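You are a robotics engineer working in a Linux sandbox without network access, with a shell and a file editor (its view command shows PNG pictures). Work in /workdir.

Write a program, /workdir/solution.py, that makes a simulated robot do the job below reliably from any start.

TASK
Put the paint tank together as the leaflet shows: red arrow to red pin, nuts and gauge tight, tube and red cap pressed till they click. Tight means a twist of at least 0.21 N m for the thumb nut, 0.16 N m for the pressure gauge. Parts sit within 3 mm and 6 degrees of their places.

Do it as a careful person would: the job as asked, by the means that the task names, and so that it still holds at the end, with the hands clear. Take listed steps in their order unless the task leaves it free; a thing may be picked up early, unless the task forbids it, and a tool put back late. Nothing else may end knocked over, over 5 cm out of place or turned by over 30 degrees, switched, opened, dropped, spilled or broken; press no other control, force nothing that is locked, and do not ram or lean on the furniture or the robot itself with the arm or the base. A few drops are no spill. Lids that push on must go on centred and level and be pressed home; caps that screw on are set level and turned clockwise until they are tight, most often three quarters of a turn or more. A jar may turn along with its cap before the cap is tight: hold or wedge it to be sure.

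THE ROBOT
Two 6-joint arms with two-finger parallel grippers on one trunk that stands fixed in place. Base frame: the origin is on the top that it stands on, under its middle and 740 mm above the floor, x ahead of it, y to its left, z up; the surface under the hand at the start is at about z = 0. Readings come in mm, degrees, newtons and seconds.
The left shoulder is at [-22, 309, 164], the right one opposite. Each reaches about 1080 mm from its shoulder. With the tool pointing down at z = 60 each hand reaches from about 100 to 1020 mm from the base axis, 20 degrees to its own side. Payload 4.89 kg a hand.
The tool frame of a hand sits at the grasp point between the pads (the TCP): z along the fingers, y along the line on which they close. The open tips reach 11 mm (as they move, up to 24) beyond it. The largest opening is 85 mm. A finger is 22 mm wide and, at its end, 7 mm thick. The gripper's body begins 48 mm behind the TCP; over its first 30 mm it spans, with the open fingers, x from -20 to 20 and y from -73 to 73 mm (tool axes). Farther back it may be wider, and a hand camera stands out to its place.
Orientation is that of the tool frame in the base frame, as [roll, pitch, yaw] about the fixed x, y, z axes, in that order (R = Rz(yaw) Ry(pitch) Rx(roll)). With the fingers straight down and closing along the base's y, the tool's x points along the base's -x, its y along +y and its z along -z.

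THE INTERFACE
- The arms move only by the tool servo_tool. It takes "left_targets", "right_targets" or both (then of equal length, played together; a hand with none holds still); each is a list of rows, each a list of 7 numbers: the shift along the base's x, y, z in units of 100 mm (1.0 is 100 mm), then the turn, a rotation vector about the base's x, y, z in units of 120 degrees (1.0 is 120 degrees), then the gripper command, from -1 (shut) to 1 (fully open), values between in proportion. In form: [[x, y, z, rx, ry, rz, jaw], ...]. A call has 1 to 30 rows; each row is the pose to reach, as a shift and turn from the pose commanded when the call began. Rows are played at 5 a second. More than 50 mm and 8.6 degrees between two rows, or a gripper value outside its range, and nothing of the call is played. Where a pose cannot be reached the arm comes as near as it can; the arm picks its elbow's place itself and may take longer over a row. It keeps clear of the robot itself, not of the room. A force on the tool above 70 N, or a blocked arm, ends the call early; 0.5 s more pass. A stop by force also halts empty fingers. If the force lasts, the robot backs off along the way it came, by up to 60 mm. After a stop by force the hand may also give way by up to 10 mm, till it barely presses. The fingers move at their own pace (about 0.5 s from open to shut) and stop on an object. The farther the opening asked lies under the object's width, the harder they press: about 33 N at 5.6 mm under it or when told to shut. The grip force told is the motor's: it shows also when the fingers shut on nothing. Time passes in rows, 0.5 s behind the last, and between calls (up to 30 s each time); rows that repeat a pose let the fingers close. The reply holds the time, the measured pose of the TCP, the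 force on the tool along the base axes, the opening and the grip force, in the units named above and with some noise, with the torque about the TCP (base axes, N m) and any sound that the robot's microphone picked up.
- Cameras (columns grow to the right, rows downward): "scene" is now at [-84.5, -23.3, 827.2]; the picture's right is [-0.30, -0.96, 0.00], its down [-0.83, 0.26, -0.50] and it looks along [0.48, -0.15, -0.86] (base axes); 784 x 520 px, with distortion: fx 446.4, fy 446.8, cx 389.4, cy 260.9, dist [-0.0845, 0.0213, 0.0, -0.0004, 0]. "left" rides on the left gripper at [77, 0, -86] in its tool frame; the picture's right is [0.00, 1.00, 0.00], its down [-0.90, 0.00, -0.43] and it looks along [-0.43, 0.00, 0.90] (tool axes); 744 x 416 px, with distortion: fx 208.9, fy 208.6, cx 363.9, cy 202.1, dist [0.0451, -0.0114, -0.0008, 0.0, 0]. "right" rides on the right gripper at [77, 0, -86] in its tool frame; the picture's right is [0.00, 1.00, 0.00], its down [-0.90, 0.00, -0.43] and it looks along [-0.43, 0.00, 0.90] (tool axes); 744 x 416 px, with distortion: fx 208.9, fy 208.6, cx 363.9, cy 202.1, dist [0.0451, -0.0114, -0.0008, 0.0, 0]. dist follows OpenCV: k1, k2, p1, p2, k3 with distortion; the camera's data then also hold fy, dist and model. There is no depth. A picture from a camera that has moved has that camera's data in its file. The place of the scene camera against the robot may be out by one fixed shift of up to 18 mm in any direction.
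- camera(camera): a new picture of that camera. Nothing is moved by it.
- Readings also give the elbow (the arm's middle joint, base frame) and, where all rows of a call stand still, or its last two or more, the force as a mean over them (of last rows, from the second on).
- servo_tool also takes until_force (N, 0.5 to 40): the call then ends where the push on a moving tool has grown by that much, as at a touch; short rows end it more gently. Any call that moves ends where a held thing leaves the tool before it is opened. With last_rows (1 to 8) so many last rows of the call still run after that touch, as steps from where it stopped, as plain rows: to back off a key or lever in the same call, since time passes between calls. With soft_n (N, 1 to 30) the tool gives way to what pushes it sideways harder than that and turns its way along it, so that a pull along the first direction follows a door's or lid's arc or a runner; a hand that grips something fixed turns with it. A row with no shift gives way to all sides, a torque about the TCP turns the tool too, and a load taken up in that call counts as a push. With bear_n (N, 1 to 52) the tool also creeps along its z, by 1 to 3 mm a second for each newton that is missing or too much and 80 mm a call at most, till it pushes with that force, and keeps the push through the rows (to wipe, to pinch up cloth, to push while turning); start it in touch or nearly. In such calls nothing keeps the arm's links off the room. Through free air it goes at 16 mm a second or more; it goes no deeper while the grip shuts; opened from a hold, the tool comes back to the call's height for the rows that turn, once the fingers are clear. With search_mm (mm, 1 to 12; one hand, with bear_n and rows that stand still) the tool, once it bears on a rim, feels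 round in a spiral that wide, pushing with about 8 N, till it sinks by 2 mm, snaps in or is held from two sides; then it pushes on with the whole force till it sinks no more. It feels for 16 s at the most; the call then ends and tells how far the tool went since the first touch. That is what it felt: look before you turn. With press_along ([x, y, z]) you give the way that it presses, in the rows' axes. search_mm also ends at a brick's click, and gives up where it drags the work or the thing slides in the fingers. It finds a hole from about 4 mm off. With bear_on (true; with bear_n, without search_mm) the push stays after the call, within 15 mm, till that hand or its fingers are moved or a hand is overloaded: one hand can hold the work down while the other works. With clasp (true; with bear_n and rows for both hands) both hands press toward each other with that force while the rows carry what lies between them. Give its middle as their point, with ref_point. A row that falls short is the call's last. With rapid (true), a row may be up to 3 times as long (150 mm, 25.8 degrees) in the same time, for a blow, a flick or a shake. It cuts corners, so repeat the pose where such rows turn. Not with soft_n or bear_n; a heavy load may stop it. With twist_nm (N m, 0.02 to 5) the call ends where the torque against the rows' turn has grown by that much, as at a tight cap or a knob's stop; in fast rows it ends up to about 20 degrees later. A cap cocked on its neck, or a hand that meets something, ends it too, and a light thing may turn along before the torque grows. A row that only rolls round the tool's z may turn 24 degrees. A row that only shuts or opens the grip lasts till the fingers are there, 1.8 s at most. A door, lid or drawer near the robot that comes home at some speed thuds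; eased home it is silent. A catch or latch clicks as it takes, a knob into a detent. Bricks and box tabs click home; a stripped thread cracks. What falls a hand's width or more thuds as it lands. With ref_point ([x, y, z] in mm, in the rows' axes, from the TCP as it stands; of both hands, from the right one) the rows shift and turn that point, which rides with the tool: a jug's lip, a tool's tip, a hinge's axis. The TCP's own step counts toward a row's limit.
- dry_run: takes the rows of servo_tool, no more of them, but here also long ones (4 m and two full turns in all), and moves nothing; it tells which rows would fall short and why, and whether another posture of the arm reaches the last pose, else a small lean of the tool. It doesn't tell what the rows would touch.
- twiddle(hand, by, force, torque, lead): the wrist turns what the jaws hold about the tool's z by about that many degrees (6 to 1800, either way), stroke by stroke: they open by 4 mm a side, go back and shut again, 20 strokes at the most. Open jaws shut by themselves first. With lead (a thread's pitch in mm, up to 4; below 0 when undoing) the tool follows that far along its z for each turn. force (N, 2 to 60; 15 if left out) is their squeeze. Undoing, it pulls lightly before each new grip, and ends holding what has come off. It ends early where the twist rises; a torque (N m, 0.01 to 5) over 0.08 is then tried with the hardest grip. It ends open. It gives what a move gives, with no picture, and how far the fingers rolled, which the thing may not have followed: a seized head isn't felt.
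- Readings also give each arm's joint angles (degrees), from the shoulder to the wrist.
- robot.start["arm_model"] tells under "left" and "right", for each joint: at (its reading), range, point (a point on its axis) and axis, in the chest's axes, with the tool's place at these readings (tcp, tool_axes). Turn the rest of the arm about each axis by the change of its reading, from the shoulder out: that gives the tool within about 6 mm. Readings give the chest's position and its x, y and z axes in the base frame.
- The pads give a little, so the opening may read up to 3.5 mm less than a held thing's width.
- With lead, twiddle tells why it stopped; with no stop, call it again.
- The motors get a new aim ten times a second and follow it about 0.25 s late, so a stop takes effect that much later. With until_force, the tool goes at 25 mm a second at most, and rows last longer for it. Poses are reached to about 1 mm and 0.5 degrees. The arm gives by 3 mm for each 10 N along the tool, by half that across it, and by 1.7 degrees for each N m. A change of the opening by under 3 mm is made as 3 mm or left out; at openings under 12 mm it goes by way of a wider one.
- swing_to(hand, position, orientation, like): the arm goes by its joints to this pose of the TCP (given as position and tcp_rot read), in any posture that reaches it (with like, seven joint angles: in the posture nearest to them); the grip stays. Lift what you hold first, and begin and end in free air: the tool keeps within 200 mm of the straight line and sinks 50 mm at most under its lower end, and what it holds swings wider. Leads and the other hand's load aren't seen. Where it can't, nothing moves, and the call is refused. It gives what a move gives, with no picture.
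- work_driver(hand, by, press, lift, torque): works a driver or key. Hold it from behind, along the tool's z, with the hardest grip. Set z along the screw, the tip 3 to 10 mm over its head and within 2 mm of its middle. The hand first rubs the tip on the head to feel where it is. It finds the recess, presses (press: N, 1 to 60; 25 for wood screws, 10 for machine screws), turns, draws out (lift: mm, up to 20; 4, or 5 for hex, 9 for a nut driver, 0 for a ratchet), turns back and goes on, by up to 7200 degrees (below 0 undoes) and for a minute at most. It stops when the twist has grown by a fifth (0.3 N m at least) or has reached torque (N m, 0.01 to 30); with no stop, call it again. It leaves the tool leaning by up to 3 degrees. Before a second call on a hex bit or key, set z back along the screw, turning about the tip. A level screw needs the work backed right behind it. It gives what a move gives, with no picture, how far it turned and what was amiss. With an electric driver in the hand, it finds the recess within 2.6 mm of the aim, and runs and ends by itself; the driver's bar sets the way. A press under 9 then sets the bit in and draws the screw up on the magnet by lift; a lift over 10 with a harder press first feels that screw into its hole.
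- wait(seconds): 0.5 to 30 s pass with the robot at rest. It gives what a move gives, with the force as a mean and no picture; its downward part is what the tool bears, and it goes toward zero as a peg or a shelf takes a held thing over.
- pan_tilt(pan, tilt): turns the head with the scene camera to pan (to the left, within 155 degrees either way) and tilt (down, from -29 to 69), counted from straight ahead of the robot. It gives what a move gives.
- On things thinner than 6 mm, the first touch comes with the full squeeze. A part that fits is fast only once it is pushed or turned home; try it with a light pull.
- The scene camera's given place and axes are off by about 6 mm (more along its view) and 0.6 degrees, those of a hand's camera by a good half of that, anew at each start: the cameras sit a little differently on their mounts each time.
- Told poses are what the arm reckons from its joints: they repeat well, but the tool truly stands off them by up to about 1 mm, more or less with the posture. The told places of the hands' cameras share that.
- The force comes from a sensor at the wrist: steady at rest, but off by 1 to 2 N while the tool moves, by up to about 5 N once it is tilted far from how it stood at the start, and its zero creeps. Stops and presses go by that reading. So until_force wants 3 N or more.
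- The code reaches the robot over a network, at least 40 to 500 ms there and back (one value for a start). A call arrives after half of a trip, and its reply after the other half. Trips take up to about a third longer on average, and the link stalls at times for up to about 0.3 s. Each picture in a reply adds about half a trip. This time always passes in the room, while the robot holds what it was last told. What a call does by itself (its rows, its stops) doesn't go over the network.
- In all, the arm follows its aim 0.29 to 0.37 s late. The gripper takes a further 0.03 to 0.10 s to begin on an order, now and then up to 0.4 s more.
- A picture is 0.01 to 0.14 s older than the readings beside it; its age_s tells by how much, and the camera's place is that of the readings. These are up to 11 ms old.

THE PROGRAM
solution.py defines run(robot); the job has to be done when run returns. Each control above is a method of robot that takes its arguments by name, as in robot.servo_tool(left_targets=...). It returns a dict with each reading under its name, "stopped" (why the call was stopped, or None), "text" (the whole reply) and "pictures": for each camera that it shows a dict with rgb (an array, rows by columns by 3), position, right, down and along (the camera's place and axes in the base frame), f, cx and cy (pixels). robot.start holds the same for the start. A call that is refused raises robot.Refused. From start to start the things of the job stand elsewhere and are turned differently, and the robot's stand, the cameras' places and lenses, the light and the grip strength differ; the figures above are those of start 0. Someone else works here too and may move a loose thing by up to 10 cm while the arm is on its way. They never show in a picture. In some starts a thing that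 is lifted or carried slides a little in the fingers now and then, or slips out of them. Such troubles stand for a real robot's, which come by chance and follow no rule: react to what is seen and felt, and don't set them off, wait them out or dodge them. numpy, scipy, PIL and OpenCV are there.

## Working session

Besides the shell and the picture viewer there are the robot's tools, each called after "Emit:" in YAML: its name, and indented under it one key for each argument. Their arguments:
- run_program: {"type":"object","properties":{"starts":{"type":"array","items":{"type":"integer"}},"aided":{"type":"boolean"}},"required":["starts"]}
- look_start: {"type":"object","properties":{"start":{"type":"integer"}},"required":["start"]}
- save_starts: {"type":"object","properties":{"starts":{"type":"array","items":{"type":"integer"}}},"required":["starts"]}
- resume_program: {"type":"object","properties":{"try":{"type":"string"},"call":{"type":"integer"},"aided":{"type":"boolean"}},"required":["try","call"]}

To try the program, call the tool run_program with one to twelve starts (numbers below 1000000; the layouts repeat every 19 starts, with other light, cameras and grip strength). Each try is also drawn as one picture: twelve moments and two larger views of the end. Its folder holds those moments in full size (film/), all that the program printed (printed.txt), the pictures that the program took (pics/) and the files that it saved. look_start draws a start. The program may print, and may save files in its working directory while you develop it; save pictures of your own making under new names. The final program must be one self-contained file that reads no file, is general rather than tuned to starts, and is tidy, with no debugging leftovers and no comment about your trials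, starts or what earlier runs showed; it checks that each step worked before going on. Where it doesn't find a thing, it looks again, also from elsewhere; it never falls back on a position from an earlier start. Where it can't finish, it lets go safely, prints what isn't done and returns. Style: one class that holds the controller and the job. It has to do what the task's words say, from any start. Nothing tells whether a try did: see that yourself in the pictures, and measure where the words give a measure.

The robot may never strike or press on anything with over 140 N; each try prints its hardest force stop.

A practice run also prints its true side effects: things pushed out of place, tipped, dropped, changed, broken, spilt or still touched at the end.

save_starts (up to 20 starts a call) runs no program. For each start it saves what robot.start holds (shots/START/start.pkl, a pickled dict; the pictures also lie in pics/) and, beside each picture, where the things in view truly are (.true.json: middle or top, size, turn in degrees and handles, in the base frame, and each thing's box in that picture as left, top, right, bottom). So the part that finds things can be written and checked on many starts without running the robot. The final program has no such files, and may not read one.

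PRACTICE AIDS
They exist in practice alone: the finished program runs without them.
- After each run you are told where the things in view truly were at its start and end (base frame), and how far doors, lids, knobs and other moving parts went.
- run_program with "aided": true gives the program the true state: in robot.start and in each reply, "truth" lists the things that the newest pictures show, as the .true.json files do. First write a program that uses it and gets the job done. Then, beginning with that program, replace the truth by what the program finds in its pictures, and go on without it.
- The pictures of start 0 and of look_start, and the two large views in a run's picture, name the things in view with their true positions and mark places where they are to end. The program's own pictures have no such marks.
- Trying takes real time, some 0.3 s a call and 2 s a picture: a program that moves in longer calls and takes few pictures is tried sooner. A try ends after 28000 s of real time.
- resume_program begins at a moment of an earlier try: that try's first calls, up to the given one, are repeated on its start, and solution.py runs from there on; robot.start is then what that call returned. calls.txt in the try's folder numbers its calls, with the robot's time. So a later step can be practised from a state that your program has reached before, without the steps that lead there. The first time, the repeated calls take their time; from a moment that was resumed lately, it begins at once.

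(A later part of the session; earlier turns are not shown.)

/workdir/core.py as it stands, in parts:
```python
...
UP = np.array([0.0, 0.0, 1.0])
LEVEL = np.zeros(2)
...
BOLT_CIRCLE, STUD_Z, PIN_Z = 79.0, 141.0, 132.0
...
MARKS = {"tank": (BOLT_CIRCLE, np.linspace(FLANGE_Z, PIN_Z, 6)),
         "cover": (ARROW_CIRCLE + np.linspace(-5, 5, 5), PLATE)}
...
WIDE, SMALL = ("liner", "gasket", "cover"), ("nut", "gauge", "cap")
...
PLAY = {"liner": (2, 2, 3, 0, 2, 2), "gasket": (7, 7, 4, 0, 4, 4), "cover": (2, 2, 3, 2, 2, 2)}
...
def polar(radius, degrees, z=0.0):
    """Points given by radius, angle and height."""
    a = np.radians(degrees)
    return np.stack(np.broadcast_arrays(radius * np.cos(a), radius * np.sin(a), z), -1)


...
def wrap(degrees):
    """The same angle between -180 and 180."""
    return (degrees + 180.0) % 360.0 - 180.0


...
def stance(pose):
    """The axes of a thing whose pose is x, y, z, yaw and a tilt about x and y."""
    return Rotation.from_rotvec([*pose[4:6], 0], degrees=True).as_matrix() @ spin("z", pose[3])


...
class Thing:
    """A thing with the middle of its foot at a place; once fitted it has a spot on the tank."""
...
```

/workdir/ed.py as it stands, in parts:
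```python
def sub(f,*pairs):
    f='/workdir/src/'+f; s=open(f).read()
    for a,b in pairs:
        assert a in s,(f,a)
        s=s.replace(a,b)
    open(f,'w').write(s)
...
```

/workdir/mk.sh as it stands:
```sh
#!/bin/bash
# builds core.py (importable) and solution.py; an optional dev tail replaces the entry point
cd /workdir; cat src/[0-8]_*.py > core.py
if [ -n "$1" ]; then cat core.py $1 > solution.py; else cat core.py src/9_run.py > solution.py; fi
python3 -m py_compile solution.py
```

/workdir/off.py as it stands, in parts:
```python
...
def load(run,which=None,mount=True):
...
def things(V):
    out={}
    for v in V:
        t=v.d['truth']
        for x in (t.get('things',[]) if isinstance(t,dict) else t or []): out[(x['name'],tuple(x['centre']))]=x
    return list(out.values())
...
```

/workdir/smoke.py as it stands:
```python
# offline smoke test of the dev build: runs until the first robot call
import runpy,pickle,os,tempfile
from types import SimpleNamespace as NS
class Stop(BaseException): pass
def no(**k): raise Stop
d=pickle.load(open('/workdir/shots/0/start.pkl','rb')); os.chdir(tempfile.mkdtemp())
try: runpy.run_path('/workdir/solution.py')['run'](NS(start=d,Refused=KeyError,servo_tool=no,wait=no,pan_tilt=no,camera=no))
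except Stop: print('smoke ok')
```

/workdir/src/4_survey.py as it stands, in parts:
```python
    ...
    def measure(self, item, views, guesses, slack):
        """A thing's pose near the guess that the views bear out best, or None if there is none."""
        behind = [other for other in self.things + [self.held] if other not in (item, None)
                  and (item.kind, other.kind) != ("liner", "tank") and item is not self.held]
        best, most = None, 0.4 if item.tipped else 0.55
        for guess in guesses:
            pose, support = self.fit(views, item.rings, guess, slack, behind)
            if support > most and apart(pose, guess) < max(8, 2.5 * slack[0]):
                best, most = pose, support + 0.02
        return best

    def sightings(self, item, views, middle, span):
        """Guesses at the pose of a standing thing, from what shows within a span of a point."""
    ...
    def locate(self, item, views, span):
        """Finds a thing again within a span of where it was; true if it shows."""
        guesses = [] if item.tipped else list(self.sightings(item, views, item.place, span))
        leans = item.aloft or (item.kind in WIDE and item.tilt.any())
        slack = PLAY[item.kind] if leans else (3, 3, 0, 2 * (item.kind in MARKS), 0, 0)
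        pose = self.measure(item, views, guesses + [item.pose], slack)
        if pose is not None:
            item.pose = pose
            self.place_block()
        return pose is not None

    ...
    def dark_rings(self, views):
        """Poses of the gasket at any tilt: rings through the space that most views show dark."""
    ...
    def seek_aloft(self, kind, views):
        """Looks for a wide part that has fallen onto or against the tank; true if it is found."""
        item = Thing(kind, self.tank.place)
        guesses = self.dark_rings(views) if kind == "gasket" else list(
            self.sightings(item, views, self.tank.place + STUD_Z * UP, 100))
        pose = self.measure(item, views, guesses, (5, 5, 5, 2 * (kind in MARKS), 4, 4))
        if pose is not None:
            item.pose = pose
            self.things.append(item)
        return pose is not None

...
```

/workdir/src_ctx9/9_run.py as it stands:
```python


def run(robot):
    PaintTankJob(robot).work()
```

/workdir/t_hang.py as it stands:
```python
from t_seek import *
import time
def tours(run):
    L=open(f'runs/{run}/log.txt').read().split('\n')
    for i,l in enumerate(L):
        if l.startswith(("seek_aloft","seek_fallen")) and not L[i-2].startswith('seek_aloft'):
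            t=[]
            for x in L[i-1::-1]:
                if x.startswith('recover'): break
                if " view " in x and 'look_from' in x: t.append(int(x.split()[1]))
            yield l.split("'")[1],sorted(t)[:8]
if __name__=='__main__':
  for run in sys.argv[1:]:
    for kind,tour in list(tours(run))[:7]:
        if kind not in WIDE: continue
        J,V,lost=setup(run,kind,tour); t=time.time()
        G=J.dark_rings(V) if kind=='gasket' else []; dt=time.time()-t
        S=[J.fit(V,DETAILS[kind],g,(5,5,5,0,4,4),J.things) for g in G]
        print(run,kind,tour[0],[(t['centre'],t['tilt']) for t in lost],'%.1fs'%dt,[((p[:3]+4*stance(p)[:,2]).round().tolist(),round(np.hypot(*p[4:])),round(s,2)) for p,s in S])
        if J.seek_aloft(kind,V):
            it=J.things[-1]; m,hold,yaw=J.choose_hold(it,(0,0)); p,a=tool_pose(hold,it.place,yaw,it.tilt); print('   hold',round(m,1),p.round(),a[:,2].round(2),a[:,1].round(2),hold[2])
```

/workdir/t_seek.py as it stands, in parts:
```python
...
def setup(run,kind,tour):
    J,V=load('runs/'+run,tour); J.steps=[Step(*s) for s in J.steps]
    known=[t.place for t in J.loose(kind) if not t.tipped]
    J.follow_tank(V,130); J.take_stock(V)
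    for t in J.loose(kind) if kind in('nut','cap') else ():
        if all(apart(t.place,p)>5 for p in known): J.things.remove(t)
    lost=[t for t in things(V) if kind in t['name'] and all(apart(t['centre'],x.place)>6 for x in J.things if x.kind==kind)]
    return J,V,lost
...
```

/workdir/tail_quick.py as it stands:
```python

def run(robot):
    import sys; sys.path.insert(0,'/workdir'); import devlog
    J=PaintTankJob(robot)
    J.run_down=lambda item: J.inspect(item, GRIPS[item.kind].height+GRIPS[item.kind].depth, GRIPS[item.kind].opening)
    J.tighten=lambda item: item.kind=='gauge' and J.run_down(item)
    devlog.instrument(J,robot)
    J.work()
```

View /workdir/pics/a.png

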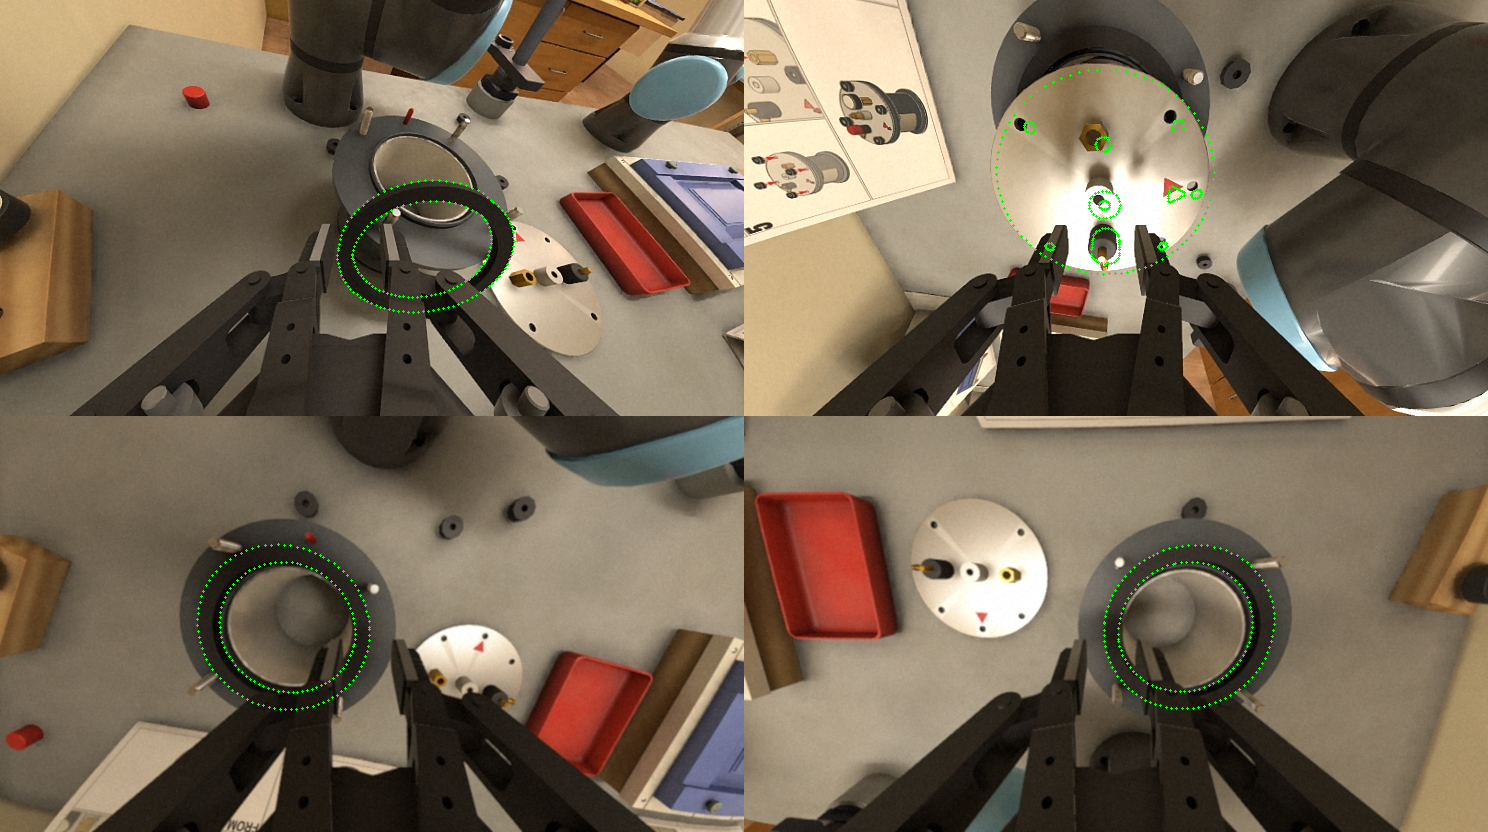

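```bash
cd /workdir && python - <<'EOF'
from ed import *
sub('4_survey.py',
('''        behind = [other for other in self.things + [self.held] if other not in (item, None)
                  and (item.kind, other.kind) != ("liner", "tank") and item is not self.held]
''','''        behind = [other for other in self.things + [self.held] if other not in (item, None)
                  and (item.kind, other.kind) != ("liner", "tank")]
        behind = [] if item is self.held or item.aloft else behind
'''),
('''        leans = item.aloft or (item.kind in WIDE and item.tilt.any())
        slack = PLAY[item.kind] if leans else (3, 3, 0, 2 * (item.kind in MARKS), 0, 0)
''','''        play = 3 * (item.aloft or (item.kind in WIDE and item.tilt.any()))
        slack = (3, 3, play, 2 * (item.kind in MARKS), play, play)
'''),
('''        item = Thing(kind, self.tank.place)
        guesses = self.dark_rings(views) if kind == "gasket" else list(
            self.sightings(item, views, self.tank.place + STUD_Z * UP, 100))
        pose = self.measure(item, views, guesses, (5, 5, 5, 2 * (kind in MARKS), 4, 4))
''','''        item = Thing(kind, self.tank.place + STUD_Z * UP)
        guesses = self.dark_rings(views) if kind == "gasket" else [
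            np.r_[guess[:4], tilt] for guess in self.sightings(item, views, item.place, 100)
            for tilt in (LEVEL, *polar(8, np.arange(0, 360, 90))[:, :2])]
        pose = self.measure(item, views, guesses, (7, 7, 6, 3 * (kind in MARKS), 5, 5))
'''))
EOF
./mk.sh tail_quick.py
cat > t_aloft.py <<'EOF'
from t_hang import *
def tr(V,kind): return [(t['centre'],t['tilt'],t['yaw']) for t in things(V) if kind in t['name']]
def show(it): return ((it.place+dict(cover=20,gasket=4,liner=51)[it.kind]*stance(it.pose)[:,2]).round(1).tolist(),round(float(np.hypot(*it.tilt)),1),round(float(wrap(it.yaw+90))))
for run in sys.argv[1:]:
    seen=set()
    for kind,tour in tours(run):
        if kind not in WIDE: continue
        J,V,lost=setup(run,kind,tour); key=str(tr(V,kind))
        if run[:3]=='038' and key in seen: continue
        seen.add(key); t=time.time(); r=J.seek_aloft(kind,V)
        print(run,kind,tour[0],key,r and show(J.things[-1]),'%.1fs'%(time.time()-t))
    for l in open(f'runs/{run}/log.txt'):
        if "'grasp']" in l:
            n=int(l.split()[1]); J,V=load('runs/'+run,[n])
            for it in J.things:
                if it.aloft or (it.kind in WIDE and it.spot is None and it.tilt.any()):
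                    b=show(it); r=J.locate(it,V,40); print('    close',n,it.kind,tr(V,it.kind),b,r and show(it))
EOF
(for r in 039_start70 039_start72 038_start72; do OMP_NUM_THREADS=1 python t_aloft.py $r; done > /tmp/a1.txt 2>&1 &  for r in 039_start21 039_start22 038_start21 038_start22 038_start70; do OMP_NUM_THREADS=1 python t_aloft.py $r; done > /tmp/a2.txt 2>&1; wait); cat /tmp/a1.txt /tmp/a2.txt
```

```text
039_start70 gasket 21 [([418.0, -302.0, 88.0], 52, 128.0)] ([417.0, -302.6, 88.3], 52.0, 90) 1.3s
039_start70 gasket 32 [([407.0, -367.0, 100.0], 64, 111.0)] ([405.1, -366.9, 99.9], 63.5, 90) 1.4s
039_start70 gasket 41 [([407.0, -367.0, 100.0], 64, 111.0)] ([405.2, -367.0, 99.7], 63.5, 90) 1.3s
039_start70 cover 58 [([312.0, -306.0, 159.0], 9, -77.0), ([318.0, -309.0, 158.0], 9, -75.0)] ([310.8, -305.8, 159.6], 9.1, -77) 6.2s
039_start70 cover 67 [([318.0, -309.0, 158.0], 9, -75.0)] ([316.7, -309.3, 158.9], 9.3, -75) 5.0s
    close 29 gasket [([418.0, -302.0, 88.0], 52, 128.0)] ([417.0, -302.6, 88.3], 52.1, 90) ([417.1, -301.9, 89.1], 52.1, 90)
    close 40 gasket [([407.0, -367.0, 100.0], 64, 111.0)] ([405.1, -366.9, 99.9], 63.5, 90) ([405.5, -367.4, 100.4], 63.6, 90)
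    close 49 gasket [([407.0, -367.0, 100.0], 64, 111.0)] ([405.2, -367.0, 99.7], 63.5, 90) ([405.0, -366.7, 99.6], 64.1, 90)
    close 66 cover [([318.0, -309.0, 158.0], 9, -75.0)] ([310.8, -305.8, 159.6], 9.1, -77) False
    close 74 cover [([318.0, -309.0, 158.0], 9, -75.0)] ([316.7, -309.3, 158.9], 9.3, -75) ([316.6, -309.2, 158.2], 9.2, -75)
039_start72 gasket 23 [([420.0, -395.0, 87.0], 50, -92.0)] ([419.1, -395.0, 86.7], 49.9, 90) 1.4s
039_start72 gasket 34 [([411.0, -478.0, 91.0], 62, -135.0)] ([409.9, -478.2, 90.7], 61.5, 90) 1.4s
039_start72 cover 87 [([312.0, -405.0, 159.0], 9, -77.0), ([328.0, -426.0, 155.0], 10, -71.0)] ([310.8, -404.7, 159.6], 8.9, -77) 15.6s
039_start72 cover 95 [([328.0, -426.0, 155.0], 10, -71.0)] ([327.2, -426.7, 155.6], 9.6, -71) 5.8s
    close 31 gasket [([420.0, -395.0, 87.0], 50, -92.0)] ([419.1, -394.9, 86.5], 49.9, 90) ([418.8, -393.9, 87.3], 49.9, 90)
    close 42 gasket [([411.0, -478.0, 91.0], 62, -135.0)] ([409.9, -478.2, 90.6], 61.5, 90) ([410.0, -478.1, 91.8], 61.5, 90)
    close 48 gasket [([328.0, -447.0, 119.0], 3, -141.0)] ([327.4, -447.6, 118.9], 2.8, -90) ([328.2, -447.5, 118.0], 2.4, -90)
    close 58 gasket [([328.0, -447.0, 119.0], 3, -141.0)] ([327.4, -447.5, 118.9], 2.2, -90) ([327.2, -448.3, 118.1], 2.8, -90)
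    close 68 gasket [([328.0, -447.0, 119.0], 3, -141.0)] ([327.7, -447.7, 118.6], 2.5, -90) ([327.4, -447.1, 120.2], 2.3, -90)
    close 78 gasket [([328.0, -447.0, 119.0], 3, -141.0)] ([327.6, -447.8, 118.6], 2.5, -90) ([327.9, -447.6, 119.4], 3.7, -90)
    close 103 cover [([328.0, -426.0, 155.0], 10, -71.0)] ([327.2, -426.7, 155.6], 9.6, -71) ([327.1, -426.2, 155.6], 9.6, -71)
038_start72 gasket 23 [([422.0, -394.0, 87.0], 47, -95.0)] ([420.9, -394.1, 87.1], 47.4, 90) 1.7s
038_start72 gasket 66 [([410.0, -466.0, 99.0], 58, -130.0)] ([408.9, -466.1, 99.3], 57.8, 90) 1.3s
    close 63 gasket [([422.0, -394.0, 87.0], 47, -95.0)] ([420.9, -394.1, 87.4], 47.2, 90) ([420.6, -392.9, 88.2], 47.4, 90)
039_start21 gasket 21 [([456.0, -215.0, 59.0], 56, -97.0)] ([457.0, -214.0, 59.1], 55.6, 90) 1.3s
039_start21 cover 49 [([323.0, -209.0, 159.0], 9, -100.0)] ([324.0, -208.0, 159.2], 9.3, -99) 6.1s
    close 29 gasket [([456.0, -215.0, 59.0], 56, -97.0)] ([457.0, -214.0, 59.2], 55.6, 90) ([457.2, -213.7, 59.6], 55.6, 90)
    close 57 cover [([323.0, -209.0, 159.0], 9, -100.0)] ([324.0, -207.9, 159.2], 9.2, -99) ([324.2, -208.4, 158.9], 8.9, -99)
039_start22 gasket 30 [([319.0, -246.0, 68.0], 73, 10.0)] ([319.2, -245.4, 67.9], 73.1, 90) 1.3s
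039_start22 cover 59 [([324.0, -124.0, 156.0], 10, -70.0)] ([324.1, -124.2, 156.0], 9.9, -70) 5.9s
    close 38 gasket [([319.0, -246.0, 68.0], 73, 10.0)] ([319.2, -245.5, 67.8], 73.3, 90) ([318.9, -246.2, 68.4], 73.3, 90)
    close 50 gasket [([306.0, -159.0, 129.0], 9, -52.0)] ([306.0, -159.3, 129.8], 8.8, 90) ([306.0, -159.6, 130.3], 9.4, 90)
    close 67 cover [([324.0, -124.0, 156.0], 10, -70.0)] ([324.1, -124.2, 156.1], 9.9, -70) ([324.2, -124.6, 155.4], 9.5, -70)
038_start21 gasket 21 [([456.0, -209.0, 59.0], 55, -95.0)] ([456.5, -207.8, 58.7], 54.6, 90) 1.3s
038_start22 liner 14 [([390.0, -383.0, 55.0], 5, -61.0)] False 0.1s
038_start22 gasket 35 [([300.0, -244.0, 67.0], 71, 13.0)] ([300.3, -243.9, 67.4], 71.5, 90) 1.3s
    close 25 liner [([390.0, -383.0, 55.0], 5, -61.0)] ([389.9, -382.8, 54.8], 4.8, 90) ([390.0, -382.4, 55.1], 5.1, 90)
038_start70 gasket 20 [([417.0, -305.0, 89.0], 53, 128.0)] ([415.6, -305.7, 89.5], 53.3, 90) 1.3s
```

```bash
cd /workdir; ./mk.sh tail_quick.py && python smoke.py; awk 'length>100' src/*.py
```

```text
smoke ok
```

Emit:
run_program:
  starts: [51,32]
  aided: true

```text
start 51: the program ran to its end; ended at 599 s after 331 calls; force stops 0; side effects: none; picture: runs/042_start51/film.png
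truly, at the start (base frame, mm): tank liner middle [447.0, -539.0, 51.0], turned -89.0 degrees; rubber gasket middle [287.0, -530.0, 4.0], turned -95.0 degrees; tank cover middle [425.0, -128.0, 20.0], turned -91.0 degrees; thumb nut middle [201.0, -188.0, 8.0], turned -179.0 degrees; thumb nut middle [77.0, -106.0, 8.0], turned 167.0 degrees; thumb nut middle [192.0, -411.0, 8.0], turned -142.0 degrees; thumb nut middle [257.0, -106.0, 8.0], turned -26.0 degrees; pressure gauge middle [338.0, -686.0, 49.0], turned -71.0 degrees; pickup tube middle [404.0, -664.0, 77.0], turned -71.0 degrees; regulator cap middle [111.0, -614.0, 10.0], turned -97.0 degrees; leaflet middle [645.0, -388.0, 133.0], turned -89.0 degrees; paint tank middle [328.0, -345.0, 71.0], turned -90.0 degrees; red scrap tray middle [378.0, 85.0, 14.0], turned -90.0 degrees; fitting block middle [371.0, -675.0, 20.0], turned -71.0 degrees; mangled spike middle [438.0, 260.0, 46.0], turned -90.0 degrees; mangled spike middle [258.0, 260.0, 46.0], turned -90.0 degrees
truly, at the end (base frame, mm): tank liner middle [354.0, -319.0, 63.0], turned -38.0 degrees; rubber gasket middle [354.0, -318.0, 116.0], turned 12.0 degrees; tank cover middle [354.0, -320.0, 140.0], turned -96.0 degrees; thumb nut middle [416.0, -269.0, 141.0], turned 160.0 degrees; thumb nut middle [403.0, -380.0, 141.0], turned 74.0 degrees; thumb nut middle [305.0, -257.0, 141.0], turned -111.0 degrees; thumb nut middle [292.0, -368.0, 141.0], turned -99.0 degrees; pressure gauge middle [348.0, -366.0, 161.0], turned 8.0 degrees; pickup tube middle [354.0, -320.0, 97.0], turned -95.0 degrees; regulator cap middle [359.0, -273.0, 158.0], turned -78.0 degrees; short shutter middle [348.0, 400.0, 67.0], turned -90.0 degrees; paint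 tank middle [354.0, -319.0, 71.0], turned -96.0 degrees; mangled spike middle [438.0, 260.0, 46.0], turned -90.0 degrees; leaflet middle [642.0, 400.0, 133.0], turned -90.0 degrees; mangled spike middle [258.0, 260.0, 46.0], turned -90.0 degrees

start 32: the program ran to its end; ended at 670 s after 358 calls; force stops 0; side effects: none; picture: runs/042_start32/film.png
truly, at the start (base frame, mm): tank liner middle [447.0, -539.0, 51.0], turned -89.0 degrees; rubber gasket middle [287.0, -530.0, 4.0], turned -95.0 degrees; tank cover middle [425.0, -128.0, 20.0], turned -91.0 degrees; thumb nut middle [201.0, -188.0, 8.0], turned -179.0 degrees; thumb nut middle [77.0, -106.0, 8.0], turned 167.0 degrees; thumb nut middle [192.0, -411.0, 8.0], turned -142.0 degrees; thumb nut middle [257.0, -106.0, 8.0], turned -26.0 degrees; pressure gauge middle [338.0, -686.0, 49.0], turned -71.0 degrees; pickup tube middle [404.0, -664.0, 77.0], turned -71.0 degrees; regulator cap middle [111.0, -614.0, 10.0], turned -97.0 degrees; red scrap tray middle [378.0, 85.0, 14.0], turned -90.0 degrees; leaflet middle [645.0, -388.0, 133.0], turned -89.0 degrees; fitting block middle [371.0, -675.0, 20.0], turned -71.0 degrees; paint tank middle [328.0, -345.0, 71.0], turned -90.0 degrees; mangled spike middle [438.0, 260.0, 46.0], turned -90.0 degrees; mangled spike middle [258.0, 260.0, 46.0], turned -90.0 degrees
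truly, at the end (base frame, mm): tank liner middle [328.0, -307.0, 63.0], turned -44.0 degrees; rubber gasket middle [328.0, -306.0, 116.0], turned 31.0 degrees; tank cover middle [327.0, -308.0, 140.0], turned -77.0 degrees; thumb nut middle [369.0, -239.0, 141.0], turned 169.0 degrees; thumb nut middle [396.0, -348.0, 141.0], turned 77.0 degrees; thumb nut middle [260.0, -266.0, 141.0], turned 17.0 degrees; thumb nut middle [287.0, -375.0, 141.0], turned -90.0 degrees; pressure gauge middle [338.0, -353.0, 161.0], turned 178.0 degrees; pickup tube middle [327.0, -308.0, 97.0], turned -2.0 degrees; regulator cap middle [316.0, -262.0, 158.0], turned -72.0 degrees; short shutter middle [348.0, 400.0, 67.0], turned -90.0 degrees; paint tank middle [328.0, -307.0, 71.0], turned -76.0 degrees; mangled spike middle [438.0, 260.0, 46.0], turned -90.0 degrees; leaflet middle [642.0, 400.0, 133.0], turned -90.0 degrees; mangled spike middle [258.0, 260.0, 46.0], turned -90.0 degrees
setback: the nut is not to be seen in its seat
```

```bash
cd /workdir; for r in 51 32; do echo == $r; grep -n "tank', \|tank at\|!!\|^recover\|^pick\|push_inside\|hold lean\|      call" runs/042_start$r/log.txt | grep -v "TOUCH'\]$\|searched\|felt round" | awk '{l=$0; if (match(l,/\(. tank., [^)]*\)/)) {t=substr(l,RSTART,RLENGTH); if (t!=p) print substr(l,1,56), t; p=t} else print substr(l,1,210)}'; done
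```

```text
== 51
4:      view 3 call 5 ['looks', 'look_from'] [('liner',  (' tank', [328.0, -345.0], 0.0, -90.0, 0)
13:   [('tank', 327, -346), ('liner', 446, -539), ('cover', 424, -128), ('gasket', 286, -530), ('tube', 404, -665), ('gauge', 337, -687), ('nut', 256, -107), ('nut', 200, -189), ('nut', 191, -412), ('nut', 76, 
14:push_inside [58.5] call 28 t 48
15:      view 11 call 38 ['looks', 'look_from'] [('liner (' tank', [351.0, -318.0], 0.0, -95.0, 0)
17:   tank at [ 349.9 -318.3    0. ] 174.7
18:pick ['liner', (0, 0)] call 38 t 96
25:   hold lean 0 w 4.4 [-45.2 -17.6 133.  116.8  87.5  28.8]
37:push_inside [100.02475414064882, 10.299999999999997] call 65 t 144
42:pick ['gasket', (0, 0)] call 75 t 166
49:   hold lean -0 w 11.2 [-48.3 -15.3 146.3 131.   89.7  52.6]
61:pick ['cover', (0, 0)] call 101 t 207
68:   hold lean -0 w 24.0 [ 21.9   7.6 124.4 131.9  90.  112.9]
81:pick ['nut', (79.0, 45.0)] call 127 t 250
86:   hold lean -0 w 27.6 [ 36.8  -5.4 138.8 133.2  90.2   0. ]
98:pick ['nut', (79.0, 225.0)] call 153 t 291
103:   hold lean -5 w 27.6 [ 29.4 -21.5 148.2 121.8  90.3   0.5]
115:pick ['nut', (79.0, 135.0)] call 179 t 327
120:   hold lean 0 w 28.0 [ 61.7 -15.4 146.3 131.   90.  -14.1]
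125:      call 197 servo_tool 374.6 [403.1, -380.2, 160.4] F [-3.3, 2.0, 5.3] w 28.0 ['the right tool went since the first touch: [2.9, -1.8, -1.5]']
130:      view 42 call 206 ['<lambda>', 'inspect'] [('b  (' tank', [355.0, -319.0], 0.0, -96.0, 0)
133:pick ['nut', (79.0, 315.0)] call 206 t 384
138:   hold lean -45 w 26.8 [-46.7  -5.8 142.3  92.   96.1  -6.5]
143:      call 224 servo_tool 421.6 [317.3, -258.0, 160.0] F [-0.8, 0.6, 1.7] w 26.8 ['the right tool went since the first touch: [-1.2, 0.0, -0.2]', 'stopped in row 5 (right hand): it sank and bears again, or 
148:      view 46 call 233 ['<lambda>', 'inspect'] [('b  (' tank', [354.0, -319.0], 0.0, -96.0, 0)
155:pick ['gauge', (47.1, 90)] call 233 t 432
160:   hold lean 10 w 42.0 [-58.   -8.  134.8 131.   98.9  64.8]
173:pick ['tube', (0, 0)] call 260 t 478
178:   hold lean 0 w 18.0 [-53.8  -8.5 120.7 112.3  90.1   0.5]
196:      call 294 servo_tool 539.1 [353.7, -319.6, 193.8] F [-5.0, 0.1, 18.4] w 0.0 ['heard: snap']
197:pick ['cap', (47.1, -90)] call 295 t 541
202:   hold lean -60 w 27.6 [-52.1  -1.4 154.  123.4 145.3 -55.9]
215:      call 328 servo_tool 594.4 [359.2, -273.9, 191.8] F [-4.8, -1.0, 19.8] w 0.0 ['heard: snap']
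== 32
4:      view 3 call 5 ['looks', 'look_from'] [('liner',  (' tank', [328.0, -345.0], 0.0, -90.0, 0)
13:   [('tank', 327, -344), ('liner', 446, -538), ('cover', 425, -126), ('gasket', 286, -529), ('tube', 404, -663), ('gauge', 337, -685), ('nut', 256, -105), ('nut', 191, -410), ('nut', 200, -187), ('nut', 76, 
14:push_inside [58.5] call 28 t 51
15:      view 11 call 38 ['looks', 'look_from'] [('liner (' tank', [351.0, -317.0], 0.0, -94.0, 0)
17:   tank at [ 350.  -316.1    0. ] 176.5
18:pick ['liner', (0, 0)] call 38 t 98
25:   hold lean 0 w 5.2 [-46.7 -13.6 130.1 116.6  86.9  -0.9]
37:pick ['gasket', (0, 0)] call 65 t 147
44:   hold lean -0 w 11.6 [-48.1 -15.3 146.5 131.2  90.   53. ]
56:pick ['cover', (0, 0)] call 91 t 190
63:   hold lean -0 w 24.0 [ 22.1   7.8 124.2 131.8  90.  113. ]
76:pick ['nut', (79.0, 45.0)] call 117 t 235
81:   hold lean -0 w 27.6 [ 36.5  -5.4 138.7 133.2  89.6  -0.5]
86:      call 135 servo_tool 284.2 [286.5, -373.3, 160.0] F [4.8, 12.0, 11.5] w 26.8 ['the right tool went since the first touch: [-4.0, -4.7, -1.5]']
91:      view 33 call 144 ['<lambda>', 'inspect'] [('b n (' tank', [328.0, -307.0], 0.0, -76.0, 0)
97:   !! inspect Setback('the nut is not to be seen in its seat')
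98:   !! run_down Setback('the nut is not to be seen in its seat')
99:recover [1] call 150 t 302
109:   [('tank', 327, -306), ('liner', 327, -306), ('gasket', 327, -306), ('cover', 327, -306), ('nut', 286, -374), ('tube', 404, -664), ('gauge', 338, -685), ('nut', 191, -410), ('nut', 76, -105), ('nut', 200,
115:pick ['nut', (79.0, 225.0)] call 182 t 367
120:   hold lean -0 w 28.0 [ 29.2 -25.1 151.4 126.3  89.9   8. ]
132:pick ['nut', (79.0, 135.0)] call 208 t 406
137:   hold lean -0 w 28.0 [ 62.  -15.2 145.9 130.5  90.2 -13.8]
149:pick ['nut', (79.0, 315.0)] call 234 t 445
154:   hold lean -60 w 26.8 [-39.3  12.1 133.9  86.2  98.2  -4.5]
170:pick ['gauge', (47.1, 90)] call 261 t 496
175:   hold lean -45 w 42.0 [ -45.9    2.4  154.9  193.8  118.  -147.2]
188:pick ['tube', (0, 0)] call 287 t 542
193:   hold lean 25 w 17.6 [-39.2  -6.2 123.8 122.3 114.6  78.6]
212:      call 321 servo_tool 605.3 [326.8, -306.4, 193.9] F [-4.2, -0.2, 19.4] w 0.0 ['heard: snap']
213:pick ['cap', (47.1, -90)] call 322 t 607
218:   hold lean -70 w 27.6 [-45.5   5.3 156.5 124.4 154.5 -49.6]
231:      call 355 servo_tool 664.6 [316.0, -261.4, 191.9] F [-3.5, -0.3, 14.7] w 0.0 ['heard: snap']
```

```bash
cd /workdir && sed -n 76,96p runs/042_start32/log.txt | cut -c1-260; sed -n 128,146p runs/042_start32/calls.txt | cut -c1-200; echo; grep -h -B1 -A2 "went since" runs/0[2-4]*/log.txt | grep "went since" | sed -E 's/.*F (\[[^]]*\]).*touch: (\[[^]]*\])(.*)/\2 F\1 \3/' | cut -c1-150; grep -c "felt" runs/0[2-4]*/log.txt | awk -F: '{s+=$2} END{print "feel_in calls",s}'
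```

```text
pick ['nut', (79.0, 45.0)] call 117 t 235
      view 30 call 121 ['pick', 'grasp'] [('b nut', [257.0, -106.0], 0.0, -26.0, 0), (' tank', [351.0, -317.0], 0.0, -94.0, 0)]
   locate nut True [ 256.3 -105.8    0. ] 0.0
      view 31 call 126 ['install', 'pick'] [('b nut', [257.0, -106.0], 0.0, -26.0, 0), (' tank', [351.0, -317.0], 0.0, -94.0, 0)]
   regard [ 256.4 -105.9   -0. ] -> [ 0.1  0.  -0.   0.   0.   0. ]
   hold lean -0 w 27.6 [ 36.5  -5.4 138.7 133.2  89.6  -0.5]
      view 32 call 130 ['bring', 'sight_tank'] [('b nut', [392.0, -335.0], 273.0, -85.0, 0), (' tank', [351.0, -317.0], 0.0, -94.0, 0)]
   locate cover True [ 349.8 -316.   120. ] 176.2
insert [(79.0, 45.0)] call 131 t 261
      call 133 servo_tool 264.4 [291.3, -368.3, 168.3] F [1.3, -0.9, 0.0] w 27.6 ['stopped in row 5 (right hand): TOUCH']
      call 135 servo_tool 284.2 [286.5, -373.3, 160.0] F [4.8, 12.0, 11.5] w 26.8 ['the right tool went since the first touch: [-4.0, -4.7, -1.5]']
   felt True 0 z 132.1
   foot [ 285.8 -374.2  132.1 -108.9    0.4    0.2] [3.3 7.2 6.9]
run_down ['nut'] call 141 t 292
inspect ['nut', 27.5, 44] call 141 t 292
      view 33 call 144 ['<lambda>', 'inspect'] [('b nut', [287.0, -375.0], 133.0, -90.0, 0), (' tank', [328.0, -307.0], 0.0, -76.0, 0)]
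   locate cover False [ 349.8 -316.   120. ] 176.2
      view 34 call 147 ['<lambda>', 'inspect'] [('b nut', [287.0, -375.0], 133.0, -90.0, 0), (' tank', [328.0, -307.0], 0.0, -76.0, 0)]
   locate cover False [ 349.8 -316.   120. ] 176.2
      view 35 call 150 ['<lambda>', 'inspect'] [('b nut', [287.0, -375.0], 133.0, -90.0, 0), (' tank', [328.0, -307.0], 0.0, -76.0, 0)]
   locate cover False [ 349.8 -316.   120. ] 176.2
128 256.9 s servo_tool
129 258.1 s wait
130 258.4 s camera
131 260.7 s servo_tool
132 262.6 s servo_tool
133 264.4 s servo_tool
134 266.3 s servo_tool
135 284.2 s servo_tool
136 285.2 s servo_tool
137 286.3 s servo_tool
138 287.4 s servo_tool
139 288.4 s servo_tool
140 290.1 s servo_tool
141 291.6 s servo_tool
142 292.8 s servo_tool
143 294.1 s wait
144 294.4 s camera
145 296.6 s servo_tool
146 297.9 s wait

[-0.3, 1.1, -7.5] F[3.3, -1.7, 0.2] ', 'stopped in row 5 (right hand): it sank and bears again, or is held from two sides']
[-0.3, -2.2, -7.5] F[-0.2, 0.3, 1.4] ', 'stopped in row 5 (right hand): it sank and bears again, or is held from two sides']
[-1.7, -1.0, -7.4] F[0.1, -0.4, 1.3] ', 'stopped in row 5 (right hand): it sank and bears again, or is held from two sides']
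[-0.6, -0.6, -7.6] F[-2.8, 0.9, 0.8] ', 'stopped in row 5 (right hand): it sank and bears again, or is held from two sides']
[-0.9, 0.0, -6.9] F[-0.1, 1.5, -0.2] ', 'stopped in row 5 (right hand): it sank and bears again, or is held from two sides']
[-3.6, -0.5, -7.6] F[-0.8, 1.1, 0.6] ', 'stopped in row 5 (right hand): it sank and bears again, or is held from two sides']
[-0.2, 0.0, 0.0] F[0.0, 1.5, 0.1] ', 'stopped in row 5 (right hand): it sank and bears again, or is held from two sides']
[-0.1, 0.1, 0.0] F[-0.8, 0.1, 0.9] ', 'stopped in row 5 (right hand): it sank and bears again, or is held from two sides']
[-1.4, -1.1, -7.5] F[1.2, -0.6, 0.4] ', 'stopped in row 5 (right hand): it sank and bears again, or is held from two sides']
[-0.9, -1.2, -7.6] F[1.0, -0.6, 0.4] ', 'stopped in row 5 (right hand): it sank and bears again, or is held from two sides']
[-1.7, -1.7, -7.6] F[1.0, -0.3, 0.4] ', 'stopped in row 5 (right hand): it sank and bears again, or is held from two sides']
[-1.8, -0.2, -7.6] F[1.4, -0.4, 0.8] ', 'stopped in row 5 (right hand): it sank and bears again, or is held from two sides']
[-2.9, -5.2, -1.7] F[-2.3, 2.0, 3.4] ']
[-0.1, 0.6, -6.9] F[0.1, -0.4, 0.8] ', 'stopped in row 5 (right hand): it sank and bears again, or is held from two sides']
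[-0.9, -0.4, -6.9] F[-0.3, -0.2, 0.9] ', 'stopped in row 5 (right hand): it sank and bears again, or is held from two sides']
[0.1, 0.0, 0.0] F[0.2, 0.3, 1.0] ', 'stopped in row 5 (right hand): it sank and bears again, or is held from two sides']
[-1.8, 1.1, -7.5] F[0.9, 0.1, 0.8] ', 'stopped in row 5 (right hand): it sank and bears again, or is held from two sides']
[-2.4, 0.8, -7.6] F[1.5, -0.7, 0.9] ', 'stopped in row 5 (right hand): it sank and bears again, or is held from two sides']
[-1.9, 0.1, -7.5] F[1.1, -0.6, 0.8] ', 'stopped in row 5 (right hand): it sank and bears again, or is held from two sides']
[-2.8, 0.5, -7.5] F[0.8, -0.6, 0.7] ', 'stopped in row 5 (right hand): it sank and bears again, or is held from two sides']
[0.1, -0.6, -7.0] F[0.9, 0.2, 1.4] ', 'stopped in row 5 (right hand): it sank and bears again, or is held from two sides']
[0.8, -0.8, -7.5] F[0.4, 0.4, 1.1] ', 'stopped in row 5 (right hand): it sank and bears again, or is held from two sides']
[1.1, -3.5, -0.4] F[-0.9, -7.9, 3.2] ']
[0.6, -1.2, -7.5] F[0.0, 1.0, 0.0] ', 'stopped in row 5 (right hand): it sank and bears again, or is held from two sides']
[0.1, -0.1, 0.0] F[-0.9, -1.2, 1.4] ', 'stopped in row 5 (right hand): it sank and bears again, or is held from two sides']
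[0.8, -0.6, -7.6] F[-0.2, -0.4, 1.0] ', 'stopped in row 5 (right hand): it sank and bears again, or is held from two sides']
[1.4, -1.2, -7.5] F[-0.3, -0.8, 1.7] ', 'stopped in row 5 (right hand): it sank and bears again, or is held from two sides']
[2.4, -0.7, -0.1] F[1.2, -2.3, 6.8] ']
[1.3, 1.2, -7.4] F[1.8, -0.2, 2.8] ', 'stopped in row 5 (right hand): it sank and bears again, or is held from two sides']
[1.6, 1.8, -7.6] F[-0.2, -0.3, 1.5] ', 'stopped in row 5 (right hand): it sank and bears again, or is held from two sides']
[1.6, 0.3, -7.5] F[4.4, -1.1, 6.1] ', 'stopped in row 5 (right hand): it sank and bears again, or is held from two sides']
[-0.3, 0.3, -6.8] F[0.6, 0.0, 1.6] ', 'stopped in row 5 (right hand): it sank and bears again, or is held from two sides']
[2.1, 0.9, -4.5] F[2.4, -0.3, 2.0] ', 'stopped in row 5 (right hand): it sank and bears again, or is held from two sides']
[-0.2, 0.1, -6.7] F[0.4, 0.4, 0.6] ', 'stopped in row 5 (right hand): it sank and bears again, or is held from two sides']
[0.1, 1.7, -7.4] F[0.7, 1.6, 0.4] ', 'stopped in row 5 (right hand): it sank and bears again, or is held from two sides']
[-0.6, 0.5, -6.9] F[0.4, 0.0, 1.8] ', 'stopped in row 5 (right hand): it sank and bears again, or is held from two sides']
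[0.0, 0.1, -0.1] F[0.3, -0.3, 0.6] ', 'stopped in row 5 (right hand): it sank and bears again, or is held from two sides']
[-0.2, -0.9, 0.0] F[-1.3, 0.8, 0.4] ', 'stopped in row 5 (right hand): it sank and bears again, or is held from two sides']
[-0.9, 0.7, -7.5] F[0.4, 1.5, -0.1] ', 'stopped in row 5 (right hand): it sank and bears again, or is held from two sides']
[-0.1, -0.1, 0.0] F[0.7, 2.2, -0.6] ', 'stopped in row 5 (right hand): it sank and bears again, or is held from two sides']
[-0.2, -0.5, -6.8] F[-0.1, 1.3, -0.5] ', 'stopped in row 5 (right hand): it sank and bears again, or is held from two sides']
[-1.7, -1.2, -0.4] F[2.7, 10.8, 8.5] ']
[-3.6, -1.4, -0.2] F[-1.3, 7.9, 4.2] ']
[-2.9, 0.6, -7.5] F[0.4, 0.0, 0.7] ', 'stopped in row 5 (right hand): it sank and bears again, or is held from two sides']
[-0.7, -0.2, -7.2] F[0.3, 0.0, 1.1] ', 'stopped in row 5 (right hand): it sank and bears again, or is held from two sides']
[-4.2, 0.1, -7.5] F[0.0, -0.6, 0.6] ', 'stopped in row 5 (right hand): it sank and bears again, or is held from two sides']
[-3.8, -0.1, -7.6] F[0.9, 0.2, 0.8] ', 'stopped in row 5 (right hand): it sank and bears again, or is held from two sides']
[-1.3, -0.2, -7.6] F[-0.8, 0.3, 0.8] ', 'stopped in row 5 (right hand): it sank and bears again, or is held from two sides']
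[-1.4, -1.1, -7.6] F[-0.4, 0.5, 1.2] ', 'stopped in row 5 (right hand): it sank and bears again, or is held from two sides']
[-2.3, -0.4, -7.6] F[-0.1, 0.1, 1.0] ', 'stopped in row 5 (right hand): it sank and bears again, or is held from two sides']
[-2.2, -1.1, -7.5] F[-0.2, 0.0, 1.1] ', 'stopped in row 5 (right hand): it sank and bears again, or is held from two sides']
[-1.4, -1.8, -8.7] F[-0.5, 1.1, 1.0] ', 'stopped in row 5 (right hand): it sank and bears again, or is held from two sides']
[-3.8, -0.5, -0.5] F[-5.9, -9.9, -0.4] ']
[-0.1, 0.0, 0.0] F[-0.7, -0.1, 0.0] ', 'stopped in row 5 (right hand): it sank and bears again, or is held from two sides']
[-0.1, 0.0, -6.7] F[1.9, 1.4, 0.1] ', 'stopped in row 5 (right hand): it sank and bears again, or is held from two sides']
[0.2, 0.1, 0.0] F[0.9, -0.6, 1.3] ', 'stopped in row 5 (right hand): it sank and bears again, or is held from two sides']
[-0.2, 0.2, 0.0] F[1.0, -0.2, 0.7] ', 'stopped in row 5 (right hand): it sank and bears again, or is held from two sides']
[-0.2, 0.0, 0.0] F[-0.3, 1.3, 0.3] ', 'stopped in row 5 (right hand): it sank and bears again, or is held from two sides']
[0.6, 0.6, -7.5] F[1.2, 0.2, 0.6] ', 'stopped in row 5 (right hand): it sank and bears again, or is held from two sides']
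[0.4, 0.0, -7.5] F[-0.1, 0.9, 0.8] ', 'stopped in row 5 (right hand): it sank and bears again, or is held from two sides']
[0.5, 1.6, -7.4] F[0.3, 0.0, 1.9] ', 'stopped in row 5 (right hand): it sank and bears again, or is held from two sides']
[-0.2, 0.1, -0.1] F[-0.6, -0.3, 1.3] ', 'stopped in row 5 (right hand): it sank and bears again, or is held from two sides']
[0.3, 1.9, -7.5] F[2.4, -0.4, -0.6] ', 'stopped in row 5 (right hand): it sank and bears again, or is held from two sides']
[0.3, 2.8, -10.7] F[3.5, 0.3, 1.2] ', 'stopped in row 5 (right hand): it sank and bears again, or is held from two sides']
[0.0, -0.1, 0.0] F[0.6, -0.1, 0.9] ', 'stopped in row 5 (right hand): it sank and bears again, or is held from two sides']
[0.7, -1.2, -7.5] F[-0.4, -0.3, 0.8] ', 'stopped in row 5 (right hand): it sank and bears again, or is held from two sides']
[-2.7, -0.8, -7.6] F[0.4, 0.3, 0.9] ', 'stopped in row 5 (right hand): it sank and bears again, or is held from two sides']
[-1.7, -1.0, -7.5] F[0.2, 1.0, 0.7] ', 'stopped in row 5 (right hand): it sank and bears again, or is held from two sides']
[0.4, -3.3, -5.1] F[-0.1, -0.3, 4.4] ', 'stopped in row 5 (right hand): it sank and bears again, or is held from two sides']
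[1.7, 0.0, -7.5] F[-0.6, 0.4, 0.8] ', 'stopped in row 5 (right hand): it sank and bears again, or is held from two sides']
[0.0, 0.1, -0.1] F[-0.2, -0.2, -0.2] ', 'stopped in row 5 (right hand): it sank and bears again, or is held from two sides']
[0.4, 0.5, -7.5] F[0.5, 0.4, 0.1] ', 'stopped in row 5 (right hand): it sank and bears again, or is held from two sides']
[0.0, 0.0, 0.0] F[-0.9, -0.2, 1.1] ', 'stopped in row 5 (right hand): it sank and bears again, or is held from two sides']
[-0.1, 0.0, 0.0] F[-1.2, 0.2, 0.2] ', 'stopped in row 5 (right hand): it sank and bears again, or is held from two sides']
[-2.4, 1.7, -7.5] F[0.6, 0.5, 1.0] ', 'stopped in row 5 (right hand): it sank and bears again, or is held from two sides']
[-1.9, 0.3, -7.5] F[0.9, 0.6, 0.3] ', 'stopped in row 5 (right hand): it sank and bears again, or is held from two sides']
[-2.2, 1.1, -7.3] F[0.0, 1.2, 1.3] ', 'stopped in row 5 (right hand): it sank and bears again, or is held from two sides']
[0.0, 0.0, 0.0] F[0.6, -0.6, 0.5] ', 'stopped in row 5 (right hand): it sank and bears again, or is held from two sides']
[-2.4, -0.7, -5.6] F[0.6, 0.2, -0.6] ', 'stopped in row 5 (right hand): it sank and bears again, or is held from two sides']
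[-2.5, -1.5, -5.5] F[0.4, 0.5, -0.3] ', 'stopped in row 5 (right hand): it sank and bears again, or is held from two sides']
[0.4, -2.1, -7.6] F[-0.6, -0.1, 1.4] ', 'stopped in row 5 (right hand): it sank and bears again, or is held from two sides']
[-0.1, 0.0, 0.0] F[0.5, -0.7, 1.1] ', 'stopped in row 5 (right hand): it sank and bears again, or is held from two sides']
[-2.1, -1.3, -7.6] F[-0.3, 0.3, 1.1] ', 'stopped in row 5 (right hand): it sank and bears again, or is held from two sides']
[0.2, -1.3, -7.6] F[0.1, -0.5, 0.6] ', 'stopped in row 5 (right hand): it sank and bears again, or is held from two sides']
[0.0, -0.7, -8.9] F[0.3, 0.5, 1.4] ', 'stopped in row 5 (right hand): it sank and bears again, or is held from two sides']
[-1.8, 0.6, -0.3] F[4.0, -3.8, 7.7] ']
[1.7, -0.4, -7.5] F[0.3, -0.6, 0.2] ', 'stopped in row 5 (right hand): it sank and bears again, or is held from two sides']
[1.0, -0.9, -7.6] F[0.7, -0.1, 0.9] ', 'stopped in row 5 (right hand): it sank and bears again, or is held from two sides']
[1.0, -1.5, -5.5] F[0.2, 1.4, 0.8] ', 'stopped in row 5 (right hand): it sank and bears again, or is held from two sides']
[0.0, 0.1, 0.0] F[1.7, 1.3, 1.3] ', 'stopped in row 5 (right hand): it sank and bears again, or is held from two sides']
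[-1.5, 1.5, -7.5] F[1.5, -0.3, 0.8] ', 'stopped in row 5 (right hand): it sank and bears again, or is held from two sides']
[-0.1, 0.0, 0.0] F[0.5, 2.7, -0.1] ', 'stopped in row 5 (right hand): it sank and bears again, or is held from two sides']
[0.2, 0.0, -0.2] F[0.1, 0.8, 0.9] ', 'stopped in row 5 (right hand): it sank and bears again, or is held from two sides']
[1.1, 0.4, 0.3] F[0.5, 0.2, -0.3] ', 'stopped in row 5 (right hand): it sank and bears again, or is held from two sides']
[0.9, -0.1, -7.5] F[1.2, 0.8, 0.5] ', 'stopped in row 5 (right hand): it sank and bears again, or is held from two sides']
[1.3, -0.4, -7.5] F[0.4, -0.6, 1.5] ', 'stopped in row 5 (right hand): it sank and bears again, or is held from two sides']
[1.5, -1.6, -7.3] F[2.6, -0.5, -0.1] ', 'stopped in row 5 (right hand): it sank and bears again, or is held from two sides']
[0.4, -2.4, -7.5] F[0.0, -0.3, 0.1] ', 'stopped in row 5 (right hand): it sank and bears again, or is held from two sides']
[-0.9, -1.9, -7.1] F[-2.2, -2.2, -1.3] ', 'stopped in row 5 (right hand): it sank and bears again, or is held from two sides']
[0.3, -2.5, -7.0] F[-4.3, -1.9, -1.7] ', 'stopped in row 5 (right hand): it sank and bears again, or is held from two sides']
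[-2.5, 0.8, -7.4] F[0.3, 0.8, 1.0] ', 'stopped in row 5 (right hand): it sank and bears again, or is held from two sides']
[-0.2, 0.0, -0.1] F[-0.3, -1.2, 0.5] ', 'stopped in row 5 (right hand): it sank and bears again, or is held from two sides']
[-1.7, 1.6, -0.1] F[1.3, -1.7, 8.6] ']
[-1.9, 1.9, 0.0] F[1.5, -2.3, 5.4] ']
[-0.8, 4.4, -5.7] F[2.2, -0.2, 1.4] ', 'stopped in row 5 (right hand): it sank and bears again, or is held from two sides']
[0.5, 0.8, -7.5] F[-0.3, 0.4, 0.3] ', 'stopped in row 5 (right hand): it sank and bears again, or is held from two sides']
[3.1, -0.5, -7.6] F[2.7, -3.1, -1.2] ', 'stopped in row 5 (right hand): it sank and bears again, or is held from two sides']
[-0.1, 0.9, -6.8] F[0.4, 0.0, -0.3] ', 'stopped in row 5 (right hand): it sank and bears again, or is held from two sides']
[0.9, 2.2, -7.5] F[0.2, 0.0, -1.1] ', 'stopped in row 5 (right hand): it sank and bears again, or is held from two sides']
[-0.2, 0.2, -0.3] F[1.0, 1.8, -2.7] ', 'stopped in row 5 (right hand): it sank and bears again, or is held from two sides']
[-3.2, 0.2, -7.5] F[1.0, -0.9, 0.6] ', 'stopped in row 5 (right hand): it sank and bears again, or is held from two sides']
[-0.3, 0.1, -6.8] F[0.3, -0.7, 1.2] ', 'stopped in row 5 (right hand): it sank and bears again, or is held from two sides']
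[-2.2, 0.1, -7.6] F[0.4, -0.7, 0.9] ', 'stopped in row 5 (right hand): it sank and bears again, or is held from two sides']
[-3.2, -0.4, -7.5] F[0.4, -1.1, 0.8] ', 'stopped in row 5 (right hand): it sank and bears again, or is held from two sides']
[-2.4, -0.7, -10.3] F[-0.5, -1.5, 2.2] ', 'stopped in row 5 (right hand): it sank and bears again, or is held from two sides']
[-2.3, -0.4, -7.5] F[-0.4, 1.3, 1.6] ', 'stopped in row 5 (right hand): it sank and bears again, or is held from two sides']
[-2.5, 0.4, -7.6] F[0.2, 0.8, 0.8] ', 'stopped in row 5 (right hand): it sank and bears again, or is held from two sides']
[-2.8, -0.8, -7.6] F[0.0, 0.3, 1.1] ', 'stopped in row 5 (right hand): it sank and bears again, or is held from two sides']
[-3.9, -0.8, -7.5] F[-0.2, -0.1, 1.3] ', 'stopped in row 5 (right hand): it sank and bears again, or is held from two sides']
[0.1, 1.8, -7.5] F[-2.6, 2.4, 0.3] ', 'stopped in row 5 (right hand): it sank and bears again, or is held from two sides']
[0.7, 0.7, -9.5] F[-0.4, 0.0, 1.7] ', 'stopped in row 5 (right hand): it sank and bears again, or is held from two sides']
[0.7, 1.6, -7.5] F[-0.8, -0.8, -0.7] ', 'stopped in row 5 (right hand): it sank and bears again, or is held from two sides']
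[1.8, -0.1, -7.5] F[-0.8, -1.2, -0.4] ', 'stopped in row 5 (right hand): it sank and bears again, or is held from two sides']
[-1.7, 0.1, -7.5] F[2.0, 1.8, -3.2] ', 'stopped in row 5 (right hand): it sank and bears again, or is held from two sides']
[-4.0, -4.7, -1.5] F[4.8, 12.0, 11.5] ']
[2.9, -1.8, -1.5] F[-3.3, 2.0, 5.3] ']
[-1.2, 0.0, -0.2] F[-0.8, 0.6, 1.7] ', 'stopped in row 5 (right hand): it sank and bears again, or is held from two sides']
feel_in calls 98
```

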